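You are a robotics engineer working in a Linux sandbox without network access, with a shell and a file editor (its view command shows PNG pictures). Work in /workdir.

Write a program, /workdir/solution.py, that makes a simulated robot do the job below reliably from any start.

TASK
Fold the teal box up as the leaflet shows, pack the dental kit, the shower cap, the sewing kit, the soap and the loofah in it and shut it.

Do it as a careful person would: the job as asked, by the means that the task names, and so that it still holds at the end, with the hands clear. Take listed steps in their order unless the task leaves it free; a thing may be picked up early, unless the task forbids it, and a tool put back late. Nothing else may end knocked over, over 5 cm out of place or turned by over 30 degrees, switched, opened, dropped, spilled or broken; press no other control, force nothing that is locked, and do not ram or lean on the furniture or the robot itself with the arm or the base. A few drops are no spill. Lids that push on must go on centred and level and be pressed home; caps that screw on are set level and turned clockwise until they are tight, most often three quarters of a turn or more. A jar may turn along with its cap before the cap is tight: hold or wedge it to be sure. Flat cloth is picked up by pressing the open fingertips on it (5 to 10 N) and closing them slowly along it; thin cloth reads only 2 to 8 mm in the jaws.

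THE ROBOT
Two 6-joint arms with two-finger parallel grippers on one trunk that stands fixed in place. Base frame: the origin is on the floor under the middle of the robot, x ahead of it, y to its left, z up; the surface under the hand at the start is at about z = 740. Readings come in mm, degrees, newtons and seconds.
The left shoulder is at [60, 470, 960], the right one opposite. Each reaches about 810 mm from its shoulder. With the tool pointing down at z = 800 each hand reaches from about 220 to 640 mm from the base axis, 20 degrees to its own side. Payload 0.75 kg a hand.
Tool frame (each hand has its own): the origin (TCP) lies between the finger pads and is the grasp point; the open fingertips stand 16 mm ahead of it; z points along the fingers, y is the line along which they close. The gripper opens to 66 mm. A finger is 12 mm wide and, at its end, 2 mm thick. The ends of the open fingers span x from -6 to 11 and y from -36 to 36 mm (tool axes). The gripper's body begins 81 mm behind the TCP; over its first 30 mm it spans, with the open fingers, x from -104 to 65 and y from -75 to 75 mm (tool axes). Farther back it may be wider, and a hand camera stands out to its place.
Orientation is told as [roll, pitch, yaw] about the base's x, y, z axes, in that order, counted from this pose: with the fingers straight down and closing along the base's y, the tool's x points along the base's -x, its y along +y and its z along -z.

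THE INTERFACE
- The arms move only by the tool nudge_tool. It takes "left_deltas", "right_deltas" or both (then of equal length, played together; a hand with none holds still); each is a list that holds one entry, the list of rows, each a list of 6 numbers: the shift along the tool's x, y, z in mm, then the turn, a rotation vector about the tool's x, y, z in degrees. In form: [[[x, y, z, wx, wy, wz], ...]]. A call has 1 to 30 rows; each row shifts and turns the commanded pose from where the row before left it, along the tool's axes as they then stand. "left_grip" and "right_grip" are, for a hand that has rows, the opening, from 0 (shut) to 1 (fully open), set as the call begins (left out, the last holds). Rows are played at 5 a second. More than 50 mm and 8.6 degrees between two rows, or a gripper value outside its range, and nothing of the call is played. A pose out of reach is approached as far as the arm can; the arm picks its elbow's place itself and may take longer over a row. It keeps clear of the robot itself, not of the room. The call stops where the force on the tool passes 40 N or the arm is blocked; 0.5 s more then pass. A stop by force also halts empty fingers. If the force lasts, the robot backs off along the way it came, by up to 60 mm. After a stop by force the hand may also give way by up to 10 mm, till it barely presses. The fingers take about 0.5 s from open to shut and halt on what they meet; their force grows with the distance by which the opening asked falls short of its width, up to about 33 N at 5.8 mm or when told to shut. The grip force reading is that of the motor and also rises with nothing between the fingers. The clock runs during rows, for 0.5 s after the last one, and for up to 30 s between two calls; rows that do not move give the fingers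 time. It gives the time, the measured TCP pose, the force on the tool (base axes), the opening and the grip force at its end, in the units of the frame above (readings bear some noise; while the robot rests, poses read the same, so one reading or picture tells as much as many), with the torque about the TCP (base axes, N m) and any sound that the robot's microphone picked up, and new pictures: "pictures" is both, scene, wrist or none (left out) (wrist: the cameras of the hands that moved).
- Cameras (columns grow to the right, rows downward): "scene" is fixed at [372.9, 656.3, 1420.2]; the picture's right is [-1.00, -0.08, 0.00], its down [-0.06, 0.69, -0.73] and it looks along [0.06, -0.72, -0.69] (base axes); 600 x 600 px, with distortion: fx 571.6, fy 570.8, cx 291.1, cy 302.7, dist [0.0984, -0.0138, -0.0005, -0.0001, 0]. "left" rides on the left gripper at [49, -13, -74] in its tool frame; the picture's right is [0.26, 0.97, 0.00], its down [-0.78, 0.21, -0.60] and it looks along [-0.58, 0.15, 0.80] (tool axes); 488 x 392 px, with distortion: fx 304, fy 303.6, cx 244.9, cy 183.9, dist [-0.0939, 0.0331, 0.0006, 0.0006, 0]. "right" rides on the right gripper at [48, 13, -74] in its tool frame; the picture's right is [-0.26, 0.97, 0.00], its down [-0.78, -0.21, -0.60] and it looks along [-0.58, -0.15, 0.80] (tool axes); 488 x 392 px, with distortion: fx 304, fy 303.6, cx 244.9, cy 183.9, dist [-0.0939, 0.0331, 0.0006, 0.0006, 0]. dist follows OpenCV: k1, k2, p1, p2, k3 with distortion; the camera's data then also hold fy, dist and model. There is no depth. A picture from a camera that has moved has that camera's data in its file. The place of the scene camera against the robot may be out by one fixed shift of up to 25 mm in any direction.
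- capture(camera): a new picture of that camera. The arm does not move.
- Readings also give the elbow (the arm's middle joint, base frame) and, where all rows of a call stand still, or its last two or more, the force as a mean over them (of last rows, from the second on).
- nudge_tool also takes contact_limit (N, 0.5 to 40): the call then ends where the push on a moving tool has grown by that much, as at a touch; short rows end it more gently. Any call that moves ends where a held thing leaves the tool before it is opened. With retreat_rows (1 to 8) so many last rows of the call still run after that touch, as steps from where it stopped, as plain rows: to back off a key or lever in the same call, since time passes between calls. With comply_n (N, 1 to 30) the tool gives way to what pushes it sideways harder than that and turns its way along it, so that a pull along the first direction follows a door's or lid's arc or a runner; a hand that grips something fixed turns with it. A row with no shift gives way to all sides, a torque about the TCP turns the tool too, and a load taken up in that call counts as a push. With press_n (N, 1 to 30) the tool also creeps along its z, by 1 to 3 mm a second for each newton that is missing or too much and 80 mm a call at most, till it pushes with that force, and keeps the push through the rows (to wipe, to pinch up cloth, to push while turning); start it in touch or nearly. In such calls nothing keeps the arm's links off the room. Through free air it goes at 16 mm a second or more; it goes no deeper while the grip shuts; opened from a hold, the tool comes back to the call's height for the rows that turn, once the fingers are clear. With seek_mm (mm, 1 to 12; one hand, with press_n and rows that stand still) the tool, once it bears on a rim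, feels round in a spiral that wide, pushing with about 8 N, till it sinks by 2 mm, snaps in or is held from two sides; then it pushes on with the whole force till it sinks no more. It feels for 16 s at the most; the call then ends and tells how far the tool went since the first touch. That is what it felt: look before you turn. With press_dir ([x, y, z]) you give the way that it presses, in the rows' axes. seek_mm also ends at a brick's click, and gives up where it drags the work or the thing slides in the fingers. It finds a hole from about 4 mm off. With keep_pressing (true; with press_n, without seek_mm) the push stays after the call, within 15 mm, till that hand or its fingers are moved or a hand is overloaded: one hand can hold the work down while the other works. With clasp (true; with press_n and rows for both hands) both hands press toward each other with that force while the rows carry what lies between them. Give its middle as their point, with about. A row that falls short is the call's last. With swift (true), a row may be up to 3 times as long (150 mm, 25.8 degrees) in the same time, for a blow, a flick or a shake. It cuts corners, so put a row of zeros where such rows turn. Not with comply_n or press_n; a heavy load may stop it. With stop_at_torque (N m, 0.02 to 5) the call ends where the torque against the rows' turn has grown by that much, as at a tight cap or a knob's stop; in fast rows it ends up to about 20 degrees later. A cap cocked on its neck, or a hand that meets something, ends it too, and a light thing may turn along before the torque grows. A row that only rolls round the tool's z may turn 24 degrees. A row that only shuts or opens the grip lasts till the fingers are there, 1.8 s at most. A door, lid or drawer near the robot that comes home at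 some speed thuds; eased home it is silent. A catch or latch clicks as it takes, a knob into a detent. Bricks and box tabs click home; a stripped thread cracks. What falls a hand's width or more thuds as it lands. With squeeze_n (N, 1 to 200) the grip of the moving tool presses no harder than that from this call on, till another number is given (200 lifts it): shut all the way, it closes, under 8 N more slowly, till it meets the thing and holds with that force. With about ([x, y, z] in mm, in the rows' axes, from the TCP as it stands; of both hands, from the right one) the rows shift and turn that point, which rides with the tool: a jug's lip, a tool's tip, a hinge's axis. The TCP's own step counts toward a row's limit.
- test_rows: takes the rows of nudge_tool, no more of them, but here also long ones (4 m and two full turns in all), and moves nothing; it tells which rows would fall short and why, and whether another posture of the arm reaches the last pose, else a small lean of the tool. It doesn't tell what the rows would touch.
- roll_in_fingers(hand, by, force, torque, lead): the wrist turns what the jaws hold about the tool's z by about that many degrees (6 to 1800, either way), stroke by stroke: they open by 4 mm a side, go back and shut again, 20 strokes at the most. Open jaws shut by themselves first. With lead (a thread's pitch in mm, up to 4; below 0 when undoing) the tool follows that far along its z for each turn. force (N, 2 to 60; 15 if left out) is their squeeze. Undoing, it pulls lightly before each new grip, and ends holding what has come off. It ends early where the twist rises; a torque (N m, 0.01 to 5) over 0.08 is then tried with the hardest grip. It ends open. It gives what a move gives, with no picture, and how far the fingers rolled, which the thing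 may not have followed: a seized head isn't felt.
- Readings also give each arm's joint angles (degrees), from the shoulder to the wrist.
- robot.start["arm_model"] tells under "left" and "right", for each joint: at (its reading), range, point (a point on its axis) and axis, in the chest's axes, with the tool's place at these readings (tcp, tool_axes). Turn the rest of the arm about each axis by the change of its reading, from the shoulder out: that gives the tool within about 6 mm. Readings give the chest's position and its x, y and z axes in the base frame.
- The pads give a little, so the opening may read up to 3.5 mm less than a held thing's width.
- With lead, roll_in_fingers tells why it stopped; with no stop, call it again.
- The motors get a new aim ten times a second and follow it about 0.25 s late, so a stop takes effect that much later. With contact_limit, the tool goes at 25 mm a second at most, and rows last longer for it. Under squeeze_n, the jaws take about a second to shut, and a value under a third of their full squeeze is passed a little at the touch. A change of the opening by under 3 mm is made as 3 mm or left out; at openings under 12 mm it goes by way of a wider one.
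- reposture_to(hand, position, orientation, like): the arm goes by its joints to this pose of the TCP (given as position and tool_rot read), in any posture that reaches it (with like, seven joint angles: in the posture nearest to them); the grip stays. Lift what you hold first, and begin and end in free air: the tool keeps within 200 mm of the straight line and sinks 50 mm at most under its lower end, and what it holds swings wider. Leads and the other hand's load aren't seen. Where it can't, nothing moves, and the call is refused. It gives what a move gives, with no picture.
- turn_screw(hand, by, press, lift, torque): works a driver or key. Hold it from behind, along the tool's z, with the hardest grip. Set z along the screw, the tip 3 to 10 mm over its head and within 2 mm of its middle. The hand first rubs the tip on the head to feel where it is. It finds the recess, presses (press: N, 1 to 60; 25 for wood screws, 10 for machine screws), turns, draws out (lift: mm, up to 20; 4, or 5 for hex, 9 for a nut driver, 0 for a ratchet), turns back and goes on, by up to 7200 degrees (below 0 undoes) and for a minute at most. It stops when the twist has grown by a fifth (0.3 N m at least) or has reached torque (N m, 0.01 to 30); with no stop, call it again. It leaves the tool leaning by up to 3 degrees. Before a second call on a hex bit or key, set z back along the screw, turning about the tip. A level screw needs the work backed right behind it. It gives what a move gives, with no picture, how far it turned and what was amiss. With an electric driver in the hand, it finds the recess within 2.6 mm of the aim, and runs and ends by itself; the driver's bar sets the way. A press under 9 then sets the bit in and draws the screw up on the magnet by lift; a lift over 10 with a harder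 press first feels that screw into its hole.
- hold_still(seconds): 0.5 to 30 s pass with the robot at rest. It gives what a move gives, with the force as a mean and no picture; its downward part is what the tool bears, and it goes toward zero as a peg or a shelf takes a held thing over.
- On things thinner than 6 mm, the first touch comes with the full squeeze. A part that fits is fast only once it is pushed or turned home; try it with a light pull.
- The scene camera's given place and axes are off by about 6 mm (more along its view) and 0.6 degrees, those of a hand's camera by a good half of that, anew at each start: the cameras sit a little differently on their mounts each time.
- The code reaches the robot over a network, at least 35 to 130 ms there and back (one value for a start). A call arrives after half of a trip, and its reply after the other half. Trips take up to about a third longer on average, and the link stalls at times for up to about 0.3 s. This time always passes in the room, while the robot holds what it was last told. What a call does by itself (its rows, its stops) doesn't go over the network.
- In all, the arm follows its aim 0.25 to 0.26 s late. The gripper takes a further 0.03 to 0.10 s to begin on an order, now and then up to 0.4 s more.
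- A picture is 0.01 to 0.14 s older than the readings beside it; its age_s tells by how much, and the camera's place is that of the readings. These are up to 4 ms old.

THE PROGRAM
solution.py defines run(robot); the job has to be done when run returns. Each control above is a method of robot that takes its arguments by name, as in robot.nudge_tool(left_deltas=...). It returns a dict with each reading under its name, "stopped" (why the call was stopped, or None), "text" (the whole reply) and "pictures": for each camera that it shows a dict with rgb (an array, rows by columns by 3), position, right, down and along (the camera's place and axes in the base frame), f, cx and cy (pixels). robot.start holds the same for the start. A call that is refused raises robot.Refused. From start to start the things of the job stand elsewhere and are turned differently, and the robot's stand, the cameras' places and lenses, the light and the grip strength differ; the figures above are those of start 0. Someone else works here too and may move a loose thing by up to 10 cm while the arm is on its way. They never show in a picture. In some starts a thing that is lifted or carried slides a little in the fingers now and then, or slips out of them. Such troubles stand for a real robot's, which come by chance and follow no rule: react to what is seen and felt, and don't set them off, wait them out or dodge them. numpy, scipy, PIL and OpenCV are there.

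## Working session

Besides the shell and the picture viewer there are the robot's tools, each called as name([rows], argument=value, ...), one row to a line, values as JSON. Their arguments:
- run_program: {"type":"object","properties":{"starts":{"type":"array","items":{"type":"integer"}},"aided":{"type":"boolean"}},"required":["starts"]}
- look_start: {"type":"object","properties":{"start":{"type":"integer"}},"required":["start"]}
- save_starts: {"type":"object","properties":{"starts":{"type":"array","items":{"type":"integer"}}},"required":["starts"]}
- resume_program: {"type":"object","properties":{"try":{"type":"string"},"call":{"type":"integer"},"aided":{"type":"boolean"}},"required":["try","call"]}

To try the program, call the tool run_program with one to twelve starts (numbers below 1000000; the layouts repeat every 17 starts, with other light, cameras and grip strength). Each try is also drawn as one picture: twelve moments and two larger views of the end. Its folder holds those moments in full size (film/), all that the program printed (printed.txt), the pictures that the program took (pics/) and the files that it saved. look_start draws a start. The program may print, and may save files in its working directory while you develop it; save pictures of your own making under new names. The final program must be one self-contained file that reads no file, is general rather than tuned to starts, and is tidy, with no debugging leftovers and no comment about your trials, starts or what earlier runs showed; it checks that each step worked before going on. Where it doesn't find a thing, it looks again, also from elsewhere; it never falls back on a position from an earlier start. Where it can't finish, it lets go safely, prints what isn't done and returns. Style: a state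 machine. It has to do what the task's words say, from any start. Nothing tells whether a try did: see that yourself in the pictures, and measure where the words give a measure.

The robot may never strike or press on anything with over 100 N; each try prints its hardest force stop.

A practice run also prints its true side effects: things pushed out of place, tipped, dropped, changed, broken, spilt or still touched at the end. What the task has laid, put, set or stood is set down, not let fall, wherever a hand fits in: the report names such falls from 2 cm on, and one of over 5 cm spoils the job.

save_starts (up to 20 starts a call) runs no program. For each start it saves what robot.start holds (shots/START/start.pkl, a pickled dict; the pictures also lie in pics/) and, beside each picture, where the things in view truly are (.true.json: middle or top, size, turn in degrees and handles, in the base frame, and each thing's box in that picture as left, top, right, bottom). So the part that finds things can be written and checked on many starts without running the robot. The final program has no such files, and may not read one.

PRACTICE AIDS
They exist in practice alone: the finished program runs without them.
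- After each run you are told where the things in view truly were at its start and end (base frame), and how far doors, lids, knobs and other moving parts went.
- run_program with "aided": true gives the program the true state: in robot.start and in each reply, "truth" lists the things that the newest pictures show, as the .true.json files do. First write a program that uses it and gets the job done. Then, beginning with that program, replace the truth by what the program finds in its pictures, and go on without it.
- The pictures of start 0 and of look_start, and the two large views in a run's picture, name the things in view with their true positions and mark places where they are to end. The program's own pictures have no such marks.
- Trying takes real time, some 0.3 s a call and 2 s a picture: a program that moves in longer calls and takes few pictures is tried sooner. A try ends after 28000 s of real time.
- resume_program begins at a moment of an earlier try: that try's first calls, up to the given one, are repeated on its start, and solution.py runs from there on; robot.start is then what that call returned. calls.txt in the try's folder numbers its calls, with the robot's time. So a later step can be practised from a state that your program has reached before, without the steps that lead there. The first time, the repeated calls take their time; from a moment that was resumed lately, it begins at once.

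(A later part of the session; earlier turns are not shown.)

View /workdir/v/a.png

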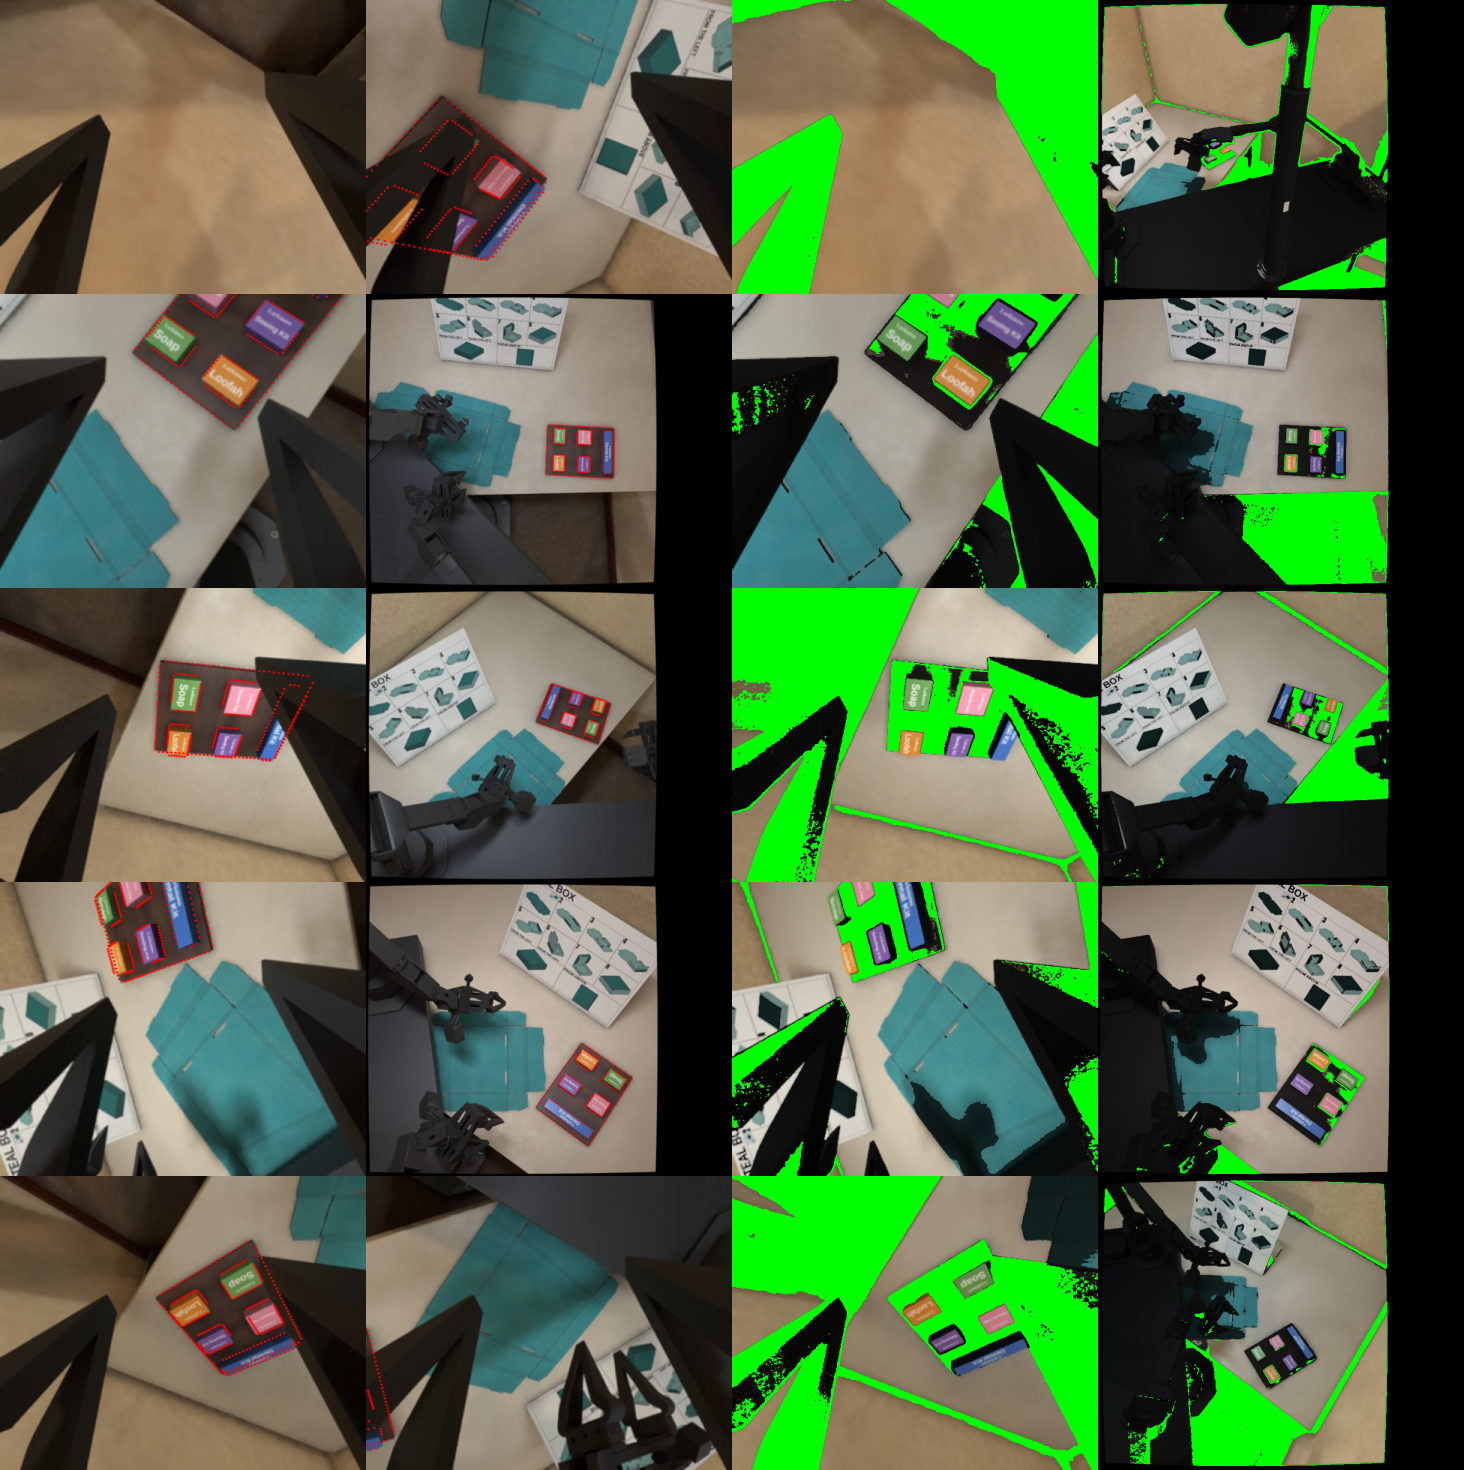

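```bash
cd /workdir && wc -l src/*.py && cat build.sh && cat src/p1_geometry.py
```

```text
  197 src/p1_geometry.py
  132 src/p2_shapes.py
  164 src/p3_vision.py
  214 src/p4_motion.py
   37 src/p5_job.py
  744 total
#!/bin/bash
cd /workdir; python3 - <<'PY'
import glob
open('prog.py','w').write('\n\n'.join(open(f).read() for f in sorted(glob.glob('src/p*.py'))))
PY
python3 -c "import prog"
"""Folds the teal mailer box, packs the five sundries into it and shuts it.

Lengths are in mm, angles in degrees, forces in N. Poses are 4x4 matrices.
"""
import itertools
from collections import namedtuple

import cv2
import numpy as np
from scipy.ndimage import map_coordinates
from scipy.spatial.transform import Rotation

TABLE = 740.0
HANDS = ('left', 'right')
OTHER = {'left': 'right', 'right': 'left'}


class Failed(Exception):
    """A step did not work out."""


class Blocked(Failed):
    """A move was stopped or fell short."""


# ------------------------------------------------------------------ geometry

inv = np.linalg.inv


def sind(a):
    return np.sin(np.radians(a))


def cosd(a):
    return np.cos(np.radians(a))


def atand(y, x):
    return np.degrees(np.arctan2(y, x))


def wrap(a):
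    return (a + 180) % 360 - 180


def norm(v):
    return np.sqrt(np.einsum('...i,...i', v, v))


def grid(*axes):
    return np.stack(np.meshgrid(*axes, indexing='ij'), -1).reshape(-1, len(axes)).astype(float)


def rot(axis, deg):
    """A turn, or an array of them, about 'x', 'y' or 'z'."""
    i, j = {'x': (1, 2), 'y': (2, 0), 'z': (0, 1)}[axis]
    M = np.zeros(np.shape(deg) + (4, 4)) + np.eye(4)
    M[..., i, i] = M[..., j, j] = cosd(deg)
    M[..., j, i] = sind(deg)
    M[..., i, j] = -M[..., j, i]
    return M


def shift(x=0., y=0., z=0.):
    """A shift, or an array of them."""
    M = np.zeros(np.broadcast(x, y, z).shape + (4, 4)) + np.eye(4)
    M[..., 0, 3], M[..., 1, 3], M[..., 2, 3] = x, y, z
    return M


def rigid(position, axes):
    M = shift(*position)
    M[:3, :3] = axes
    return M


def twist(v):
    """The pose made of a shift and a rotation vector."""
    return rigid(v[:3], Rotation.from_rotvec(v[3:6], degrees=True).as_matrix())


def untwist(M):
    return np.r_[M[:3, 3], Rotation.from_matrix(M[:3, :3]).as_rotvec(degrees=True)]


def apply(M, points):
    """Points taken through a pose, or through each of an array of poses."""
    return np.asarray(points, float) @ np.swapaxes(M[..., :3, :3], -1, -2) + (M[..., None, :3, 3] if M.ndim > 2 else M[:3, 3])


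def line(A, B, mm=25., deg=6., least=1):
    """Poses from A (left out) to B in equal steps."""
    d = untwist(inv(A) @ B)
    n = max(least, int(np.ceil(max(norm(d[:3]) / mm, norm(d[3:]) / deg) - 1e-9)))
    return [A @ twist(d * (i + 1) / n) for i in range(n)]


def gap(balls, blocks):
    """The least distance between balls (centres, radii) and blocks (pose, half sizes)."""
    centres, radii = balls
    least = np.full(centres.shape[:-2], 99.)
    for pose, half in blocks:
        d = abs((centres - pose[:3, 3]) @ pose[:3, :3]) - half
        deepest = np.maximum(np.maximum(d[..., 0], d[..., 1]), d[..., 2])
        least = np.minimum(least, (np.where(deepest < 0, deepest, norm(np.maximum(d, 0))) - radii).min(-1))
    return least


# ------------------------------------------------------------------ the arms

SHOULDER = {'left': np.array([60., 470, 960]), 'right': np.array([60., -470, 960])}
UPPER_ARM, FOREARM, HAND, ELBOW_SET = 305.9, 300.0, 199.7, 11.3
TIP, OPEN = 16.0, 66.0
DOWN = np.diag([-1., 1., -1., 1.])
DECK = (shift(-328, 0, 336), np.array([500., 1000, 500]))
TABLE_TOP = (shift(z=TABLE - 500), np.array([2000., 2000, 500]))


def mirrored(balls, middle):
    return np.r_[balls, np.multiply(balls, [1, -1, 1, 1]), middle].astype(float)


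# Balls (x, y, z, radius in the tool frame) over the hull that the robot keeps clear of itself.
HULL = mirrored([[0, 35, 3, 11], [15, 55, -13, 0], [24, 56, -45, 5], [-25, 55, -39, 3], [27, 69, -77, 0], [-17, 69, -74, 5],
                 [-3, 73, -91, 8], [0, 28, -90, 8], [0, 42, -35, 12], [54, 21, -84, 6]],
                [[-96, 0, -115, 21], [-60, 0, -125, 14], [-25, 0, -141, 11], [0, 0, -125, 20], [2, 0, -166, 34], [1, 0, -206, 30]])


def hand_balls(opening):
    """Balls over the hand itself at this opening."""
    w = opening / 2
    return mirrored([[0, w + 2, 7, 7], [0, w + 4, -12, 11], [0, w + 8, -35, 17], [0, w + 12, -58, 23], [0, 60, -90, 17],
                     [0, 28, -92, 18], [46, 13, -88, 19]],
                    [[-86, 0, -120, 28], [-45, 0, -125, 22], [0, 0, -125, 38], [0, 0, -165, 36], [0, 0, -205, 42]])


def placed(balls, M):
    return apply(M, balls[:, :3]), balls[:, 3]


def solve(hand, M):
    """Joint angles, elbow and wrist for tool poses."""
    wrist = M[..., :3, 3] - HAND * M[..., :3, 2]
    w = wrist - SHOULDER[hand]
    head = np.arctan2(w[..., 1], w[..., 0])
    bend = np.arccos(np.clip((norm(w) ** 2 - UPPER_ARM ** 2 - FOREARM ** 2) / (2 * UPPER_ARM * FOREARM), -1, 1))
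    up = np.arctan2(norm(w[..., :2]), w[..., 2]) - np.arctan2(FOREARM * np.sin(bend), UPPER_ARM + FOREARM * np.cos(bend))
    c, s = np.cos(head)[..., None], np.sin(head)[..., None]
    elbow = SHOULDER[hand] + UPPER_ARM * np.concatenate([np.sin(up)[..., None] * c, np.sin(up)[..., None] * s, np.cos(up)[..., None]], -1)
    out, Y = c * M[..., 0, :3] + s * M[..., 1, :3], c * M[..., 1, :3] - s * M[..., 0, :3]
    c, s = np.cos(up + bend)[..., None], np.sin(up + bend)[..., None]
    X, Z = c * out - s * M[..., 2, :3], s * out + c * M[..., 2, :3]
    q = np.stack([head, up, bend, np.arctan2(Y[..., 2], X[..., 2]), np.arccos(np.clip(Z[..., 2], -1, 1)), np.arctan2(Z[..., 1], -Z[..., 0])], -1)
    return np.degrees(q) + [0, -ELBOW_SET, ELBOW_SET, 0, 0, 0], elbow, wrist


def ik(hand, M):
    return solve(hand, M)[0]


def links(hand, q):
    """The frames of waist, elbow, forearm, wrist and tool at these joint angles."""
    q = np.moveaxis(np.asarray(q, float), -1, 0)
    waist = shift(*SHOULDER[hand]) @ rot('z', q[0])
    elbow = waist @ rot('y', q[1] + ELBOW_SET) @ shift(z=UPPER_ARM)
    fore = elbow @ rot('y', q[2] - ELBOW_SET) @ shift(z=FOREARM) @ rot('z', q[3])
    wrist = fore @ rot('y', q[4])
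    return waist, elbow, fore, wrist, wrist @ rot('z', q[5]) @ shift(z=HAND)


def fk(hand, q):
    return links(hand, q)[-1]


def arm_balls(hand, M, balls=HULL):
    """Balls over hand, forearm and upper arm."""
    _, elbow, wrist = solve(hand, M)
    t = np.arange(1, 7)[:, None] / 6
    fore = wrist[..., None, :] + t * (elbow - wrist)[..., None, :]
    upper = elbow[..., None, :] + t[:4] * (SHOULDER[hand] - elbow)[..., None, :]
    return np.concatenate([apply(M, balls[:, :3]), fore, upper], -2), np.r_[balls[:, 3], [33] * 5, 48, [38] * 4]


def reach(hand, M):
    """The room (about mm) left to the ends of the joints and to the robot's deck."""
    q, _, wrist = solve(hand, M)
    span = norm(wrist - SHOULDER[hand])
    joints = np.minimum.reduce([596 - span, span - 170, 3 * (66 - q[..., 1]), 3 * (150 - abs(q[..., 3])),
                                3 * (121 - q[..., 4]), 3 * (q[..., 4] - 12), 3 * (167 - abs(q[..., 5]))])
    return np.minimum(joints + 10, gap(placed(HULL, M), [DECK]))


def apart(first, second):
    """The room between two sets of balls, less what the robot keeps between its arms."""
    (A, a), (B, b) = first, second
    return (norm(A[..., :, None, :] - B[..., None, :, :]) - a[:, None] - b).min((-1, -2)) - 10
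```

```bash
cd /workdir && cat src/p2_shapes.py src/p3_vision.py
```

```text
# ------------------------------------------------------------------ the things

class Shape:
    """Convex slabs on hinges. Each part: (parent, hinge point and heading, outline when all lie flat).

    A state holds x, y, z, yaw, the tilt about the first hinge, and one angle for each hinged part.
    """

    def __init__(self, paint, thick, parts):
        self.paint, self.thick, self.names = paint, thick, list(parts)
        self.parents = [self.names.index(p) if p else None for p, _, _ in parts.values()]
        self.hinges = np.array([shift(x, y, thick / 2) @ rot('z', a) for _, (x, y, a), _ in parts.values()])
        self.unhinge = inv(self.hinges)
        self.outlines = [cv2.convexHull(np.float32(o))[:, 0].astype(float) for _, _, o in parts.values()]
        self.sides = np.zeros((len(parts), max(map(len, self.outlines)), 3))
        rim = []
        for k, outline in enumerate(self.outlines):
            for i, (a, b) in enumerate(zip(outline, np.roll(outline, -1, 0))):
                length = norm(b - a)
                out = np.array([b[1] - a[1], a[0] - b[0]]) / length
                self.sides[k, i] = *out, -out @ a
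                n = int((length - 4) / min(8, np.ptp(outline, axis=0).max() / 12))
                rim += [[k, *(a + (b - a) * t), z, *out, 0] for t in (np.arange(n) + 1) / (n + 1) for z in (0, thick)]
        rim = np.array(rim)
        self.part, self.rim, self.outward = rim[:, 0].astype(int), rim[:, 1:4], rim[:, 4:]

    def index(self, name):
        """Where a state holds this value or the angle of this part."""
        return (['x', 'y', 'z', 'yaw', 'tilt'] + self.names[1:]).index(name)

    def state(self, base=None, **values):
        s = np.r_[0, 0, TABLE, np.zeros(len(self.names) + 1)] if base is None else base.copy()
        for name, value in values.items():
            s[self.index(name)] = value
        return s

    def frames(self, state):
        """For each part, the pose that takes it from the flat pattern to its place."""
        F = self.hinges @ rot('y', -state[4:]) @ self.unhinge
        F[0] = stand(state) @ F[0]
        for k, parent in enumerate(self.parents[1:], 1):
            F[k] = F[parent] @ F[k]
        return F

    def crease(self, state, name):
        """The frame of a part's crease: on the parent's lower face, x across it and out, z up."""
        k = self.names.index(name)
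        return self.frames(state)[self.parents[k]] @ self.hinges[k] @ shift(z=-self.thick / 2)

    def blocks(self, state, skip=()):
        return [(F @ shift(*(o.min(0) + o.max(0)) / 2, self.thick / 2), np.r_[np.ptp(o, axis=0), self.thick] / 2)
                for F, o, name in zip(self.frames(state), self.outlines, self.names) if name not in skip]

    def rim_points(self, frames):
        return np.einsum('nij,nj->ni', frames[self.part, :3, :3], self.rim) + frames[self.part, :3, 3]

    def covers(self, frames, eye, rays):
        """Which of the rays from the eye meet the shape."""
        start = np.einsum('kji,kj->ki', frames[:, :3, :3], eye - frames[:, :3, 3])[:, None]
        way = rays @ frames[:, :3, :3]
        far = (self.thick / 2 - start[..., 2:]) / (way[..., 2:] + 1e-12)
        hit = start + far * way
        hit[..., 2] = 1
        return (((hit @ np.swapaxes(self.sides, 1, 2)).max(-1) <= 0) & (far[..., 0] > 0)).any(0)

    def silhouette(self, frames, eye):
        """The rim points that the eye sees against the background: their numbers, and the way out across the line of sight."""
        R, points = frames[self.part, :3, :3], self.rim_points(frames)
        side, face = np.einsum('nij,nj->ni', R, self.outward), R[..., 2] * np.sign(self.rim[:, 2:] - 1e-3)
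        sight = points - eye
        n = np.flatnonzero(((sight * side).sum(1) > 0) != ((sight * face).sum(1) > 0))
        out = np.cross(np.cross(side[n], face[n]), sight[n])
        out *= (np.sign((out * (side + face)[n]).sum(1)) / (norm(out) + 1e-9))[:, None]
        free = ~self.covers(frames, eye, sight[n] + 4 * out)
        return n[free], out[free]


def stand(state):
    """The frame of a thing's footprint."""
    return shift(*state[:3]) @ rot('z', state[3])


def span(x, y0, y1, x1=None):
    """An outline from y0 to y1 that reaches x to both sides (x1 at the far end)."""
    return [(-x, y0), (x, y0), (x1 or x, y1), (-(x1 or x), y1)]


def cuboid(paint, length, width, height):
    return Shape(paint, height, {'body': (None, (0, 0, 0), span(length / 2, -width / 2, width / 2))})


def blank():
    """The box's pattern: x to the right, y toward the lid, the origin under the middle of the base."""
    parts = {'base': (None, (0, 86.5, -90), span(101.5, -86.5, 86.5)),
             'front': ('base', (0, -86.5, -90), span(101.5, -86.5, -137.6)),
             'top': ('front', (0, -137.6, -90), span(98.5, -137.6, -144.4)),
             'inner': ('top', (0, -144.4, -90), span(98.5, -144.4, -194.3, 96.5)),
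             'back': ('base', (0, 86.5, 90), span(101.5, 86.5, 137.6)),
             'lid': ('back', (0, 137.6, 90), span(97.5, 137.6, 300.7)),
             'flap': ('lid', (0, 300.7, 90), span(92, 300.7, 344, 80))}
    for name, s in (('right', 1), ('left', -1)):
        parts[name] = ('base', (101.5 * s, 0, 90 - 90 * s), [(x * s, y) for x in (101.5, 153) for y in (-83, 83)])
        for end, e in (('front', -1), ('back', 1)):
            outline = ((104.5, 83), (151, 83), (151, 122), (141, 143), (104.5, 143))
            parts[f'{name}_{end}_ear'] = (name, (101.5 * s, 83 * e, 90 * e), [(x * s, y * e) for x, y in outline])
        outline = ((97, 143), (105, 144), (118, 156), (131, 173), (140.3, 190), (140.3, 277), (97, 294.5))
        parts[f'{name}_wing'] = ('lid', (97 * s, 233, 90 - 90 * s), [(x * s, y) for x, y in outline])
    return Shape(Paint(183, 22, .22), 3., parts)


# A hue, how far it may be off, and the least saturation.
Paint = namedtuple('Paint', 'hue slack saturation')

BOX = blank()
BOARD = cuboid(None, 180, 240, 8)
ITEMS = {'dental kit': cuboid(Paint(219, 16, .3), 150, 28, 20),
         'shower cap': cuboid(Paint(346, 22, .2), 50, 46, 20),
         'sewing kit': cuboid(Paint(270, 25, .2), 56, 40, 17),
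         'soap': cuboid(Paint(103, 30, .22), 54, 40, 19),
         'loofah': cuboid(Paint(30, 14, .55), 56, 38, 22)}

# The leaflet's face, with points on it that lie in its teal drawings and between them.
LEAFLET_FACE = shift(y=-96.5) @ rot('x', 60)
LEAFLET_PAINT = Paint(165, 42, .1)
LEAFLET_INK = [(x + d, y) for x, y in ((-101, 48), (101, 30), (101, 62), (-152, 142), (-54, 130), (52, 126), (152, 143),
                                       (-152, 218), (-52, 227), (52, 226), (152, 228)) for d in (-14, 14)]
LEAFLET_PAPER = [(x, y) for x in (-180, -25, 40, 170) for y in (25, 70)] + [(x, y) for x in (-100, 0, 100) for y in (115, 190, 280)]


def leaflet_blocks(pose, slack):
    return [(pose @ LEAFLET_FACE @ shift(y=150), np.array([210., 150, 0]) + slack),
            (pose @ shift(y=55, z=130), np.array([210., 42, 130]) + slack)]
# ------------------------------------------------------------------ seeing

class View:
    """A picture freed of its lens's distortion."""

    def __init__(self, camera, picture, arm=None):
        self.camera = camera
        self.K = np.array([[picture['f'], 0, picture['cx']], [0, picture.get('fy', picture['f']), picture['cy']], [0, 0, 1.]])
        rgb = cv2.undistort(np.ascontiguousarray(picture['rgb']), self.K, np.array(picture.get('dist', np.zeros(5)), float))
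        self.rgb = cv2.GaussianBlur(rgb.astype(np.float32), (0, 0), .7)
        self.given = rigid(picture['position'], np.column_stack([picture[k] for k in ('right', 'down', 'along')]))
        if arm:
            self.q, self.mount = arm.q, inv(arm.reported) @ self.given
        self.maps = {}

    def pose(self, errors):
        """Where the camera truly is, given the errors of its mount (6) and of its arm's joints (6)."""
        if self.camera == 'scene':
            return self.given @ twist(errors)
        return fk(self.camera, self.q + errors[6:]) @ self.mount @ twist(errors)

    def project(self, pose, points):
        p = (points - pose[:3, 3]) @ (pose[:3, :3] @ self.K.T)
        return p[..., :2] / np.maximum(p[..., 2:], 1e-3)

    def painted(self, paint):
        """How strongly each pixel shows the paint, and its verdict: 1 this paint, -1 another, 0 too dark to tell."""
        if paint not in self.maps:
            hue, saturation, value = cv2.split(cv2.cvtColor(self.rgb, cv2.COLOR_RGB2HSV))
            warm = self.rgb[..., 0] - self.rgb[..., 2]
            if paint is None:
                strength, mine = -value, (value < 110) & (warm > .22 * value + 2)
            else:
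                strength = self.rgb @ np.float32(cosd(paint.hue - np.array([0, 120, 240])) * 2 / 3)
                mine = (abs(wrap(hue - paint.hue)) < paint.slack) & (saturation * value > paint.saturation * value + 4)
            other = (value > 110) | (warm > .2 * value + 2)
            self.maps[paint] = strength, np.where(mine, 1, -1. * other).astype(np.float32)
        return self.maps[paint]

    def edges(self, paint, pose, points, out, search):
        """The paint's borders near these silhouette points: which have one, where it is, and its normal."""
        strength, verdict = self.painted(paint)
        at = self.project(pose, points)
        normal = self.project(pose, points + .1 * out) - at
        normal /= norm(normal)[:, None] + 1e-9
        steps = np.arange(-search - 3, search + 3.1, .5)
        n = np.flatnonzero(((at > 0) & (at < verdict.shape[::-1])).all(1))
        x, y = np.moveaxis(at[n, None] + steps[:, None] * normal[n, None], -1, 0)
        s, v = map_coordinates(strength, [y, x], order=1), map_coordinates(verdict, [y, x], order=0)
        fall = s[:, 4:-8] - s[:, 8:-4]
        good = (v[:, :-12] > 0) & (v[:, 12:] < 0) & (fall > 6)
        good[:, 1:-1] &= (fall[:, 1:-1] >= fall[:, :-2]) & (fall[:, 1:-1] >= fall[:, 2:])
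        good[:, [0, -1]] = False
        k = np.where(good, fall / (1 + abs(steps[6:-6]) / search), 0).argmax(1)
        found = np.flatnonzero(k)
        n, k = n[found], k[found]
        a, b, c = (fall[found, k + i] for i in (-1, 0, 1))
        offset = steps[k + 6] + .25 * (a - c) / (a - 2 * b + c - 1e-6)
        return n, at[n] + offset[:, None] * normal[n], normal[n]


class Sight:
    """Finds things in views, and the errors of the cameras' places along with them."""
    MOUNT, JOINTS, STAND = [4, 4, 4, .4, .4, .4], [1.5, .5, .5, 2, 2, 2], [15, 15, 15, .7, .7, .7]
    PRIOR = {'left': np.r_[MOUNT, JOINTS], 'right': np.r_[MOUNT, JOINTS], 'scene': np.array(STAND)}

    def __init__(self):
        self.errors = {camera: 0. * prior for camera, prior in self.PRIOR.items()}

    def pose(self, view):
        return view.pose(self.errors[view.camera])

    def match(self, paint, views, samples, state, radius, turn, step):
        """Tries places around a state; samples(eye) gives points that should show the paint and points that should not."""
        best = None
        for step in (step, step / 3):
            size = max(norm(np.concatenate(samples(state, self.pose(views[0])[:3, 3]))[:, :2] - state[:2]).mean(), step)
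            turns = np.linspace(-turn, turn, 2 * int(np.ceil(np.radians(turn) * size / step)) + 1)
            shifts = np.c_[grid(*[np.arange(-(radius // step), radius // step + 1) * step] * 2, [0])]
            score = np.zeros((len(turns), len(shifts)), np.float32)
            for view in views:
                pose = self.pose(view)
                blur = .4 * step * view.K[0, 0] / max(norm(state[:3] - pose[:3, 3]), 250)
                verdict = cv2.GaussianBlur(view.painted(paint)[1], (0, 0), blur)
                P = pose[:3, :3] @ view.K.T
                moved = np.float32((shifts + state[:3] - pose[:3, 3]) @ P)
                for sign, points in zip((1, -1), samples(state, pose[:3, 3])):
                    points = points[::1 + len(points) // 60] - state[:3]
                    for i, turned in enumerate(np.float32(apply(rot('z', turns), points) @ P)):
                        x, y, z = (moved[:, None, k] + turned[:, k] for k in range(3))
                        z = np.maximum(z, 1e-3)
                        score[i] += sign * cv2.remap(verdict, x / z, y / z, cv2.INTER_NEAREST).mean(1)
            i, j = np.unravel_index(score.argmax(), score.shape)
            state, best = state.copy(), score[i, j]
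            state[:2] += shifts[j, :2]
            state[3] += turns[i]
            radius, turn = step, min(turn, np.degrees(step / size))
        return state, best

    def find(self, shape, views, state, radius, turn, step):
        """The rough place of a shape within this radius and turn of a state, and how well it matches."""
        def samples(s, eye):
            frames = shape.frames(s)
            n, out = shape.silhouette(frames, eye)
            points = shape.rim_points(frames)[n]
            return points - .8 * step * out, points + .8 * step * out
        return self.match(shape.paint, views, samples, state, radius, turn, step)

    def find_leaflet(self, views, state, radius, turn):
        face = [apply(LEAFLET_FACE, np.c_[p, np.zeros(len(p))]) for p in (LEAFLET_INK, LEAFLET_PAPER)]
        return self.match(LEAFLET_PAINT, views, lambda s, eye: [apply(stand(s), p) for p in face], state, radius, turn, 9)

    def fit(self, shape, views, state, sigma, searches, calibrate=False):
        """Fits a shape's silhouettes to the pictures; sigma tells how far each value of the state may be off.

        Gives the state, how uncertain each value remains, and the number of rim points that agree.
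        """
        cameras = list(self.errors) if calibrate else []
        start = np.concatenate([state] + [0 * self.errors[c] for c in cameras])
        x = np.concatenate([state] + [self.errors[c] for c in cameras])
        sigma = np.concatenate([sigma] + [self.PRIOR[c] for c in cameras])
        cuts = np.cumsum([len(state)] + [len(self.errors[c]) for c in cameras])
        free = np.flatnonzero(sigma)

        def model(x):
            parts = np.split(x, cuts)
            errors = {**self.errors, **dict(zip(cameras, parts[1:]))}
            frames = shape.frames(parts[0])
            return frames, shape.rim_points(frames), [view.pose(errors[view.camera]) for view in views], errors

        def misses(x):
            _, points, poses, _ = model(x)
            return np.concatenate([((view.project(pose, points[n]) - at) * normal).sum(1)
                                   for view, pose, (n, at, normal) in zip(views, poses, seen)])

        for search in searches:
            frames, points, poses, _ = model(x)
            seen = []
            for view, pose in zip(views, poses):
                n, out = shape.silhouette(frames, pose[:3, 3])
                found, at, normal = view.edges(shape.paint, pose, points[n], out, search)
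                seen.append((n[found], at, normal))
            r = misses(x)
            J = np.column_stack([(misses(x + .01 * sigma[k] * (np.arange(len(x)) == k)) - r) / .01 for k in free])
            step, pull = np.zeros(len(free)), (x - start)[free] / sigma[free]
            for _ in range(6):
                weight = .3 / (1 + ((r + J @ step) / max(search / 4, .7)) ** 2) / max(search / 4, 1)
                H = J.T @ (weight[:, None] * J) + np.eye(len(free))
                step = -np.linalg.solve(H, J.T @ (weight * r) + pull)
            x[free] += step * sigma[free]
        self.errors = model(x)[3]
        spread = np.zeros(len(x))
        spread[free] = np.sqrt(np.diag(inv(H))) * sigma[free]
        return x[:len(state)], spread[:len(state)], int((abs(r + J @ step) < 1.5).sum())

    def agreement(self, shape, views, states):
        """For each state, the pixels of the shape's paint that it covers, less those of other colours."""
        scores = np.zeros(len(states))
        for view in views:
            pose, verdict = self.pose(view), view.painted(shape.paint)[1][2::6, 2::6]
            y, x = np.nonzero(verdict)
            rays = np.c_[6 * x + 2, 6 * y + 2, np.ones(len(x))] @ (pose[:3, :3] @ inv(view.K)).T
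            scores += [verdict[y, x] @ shape.covers(shape.frames(s), pose[:3, 3], rays) for s in states]
        return scores
```

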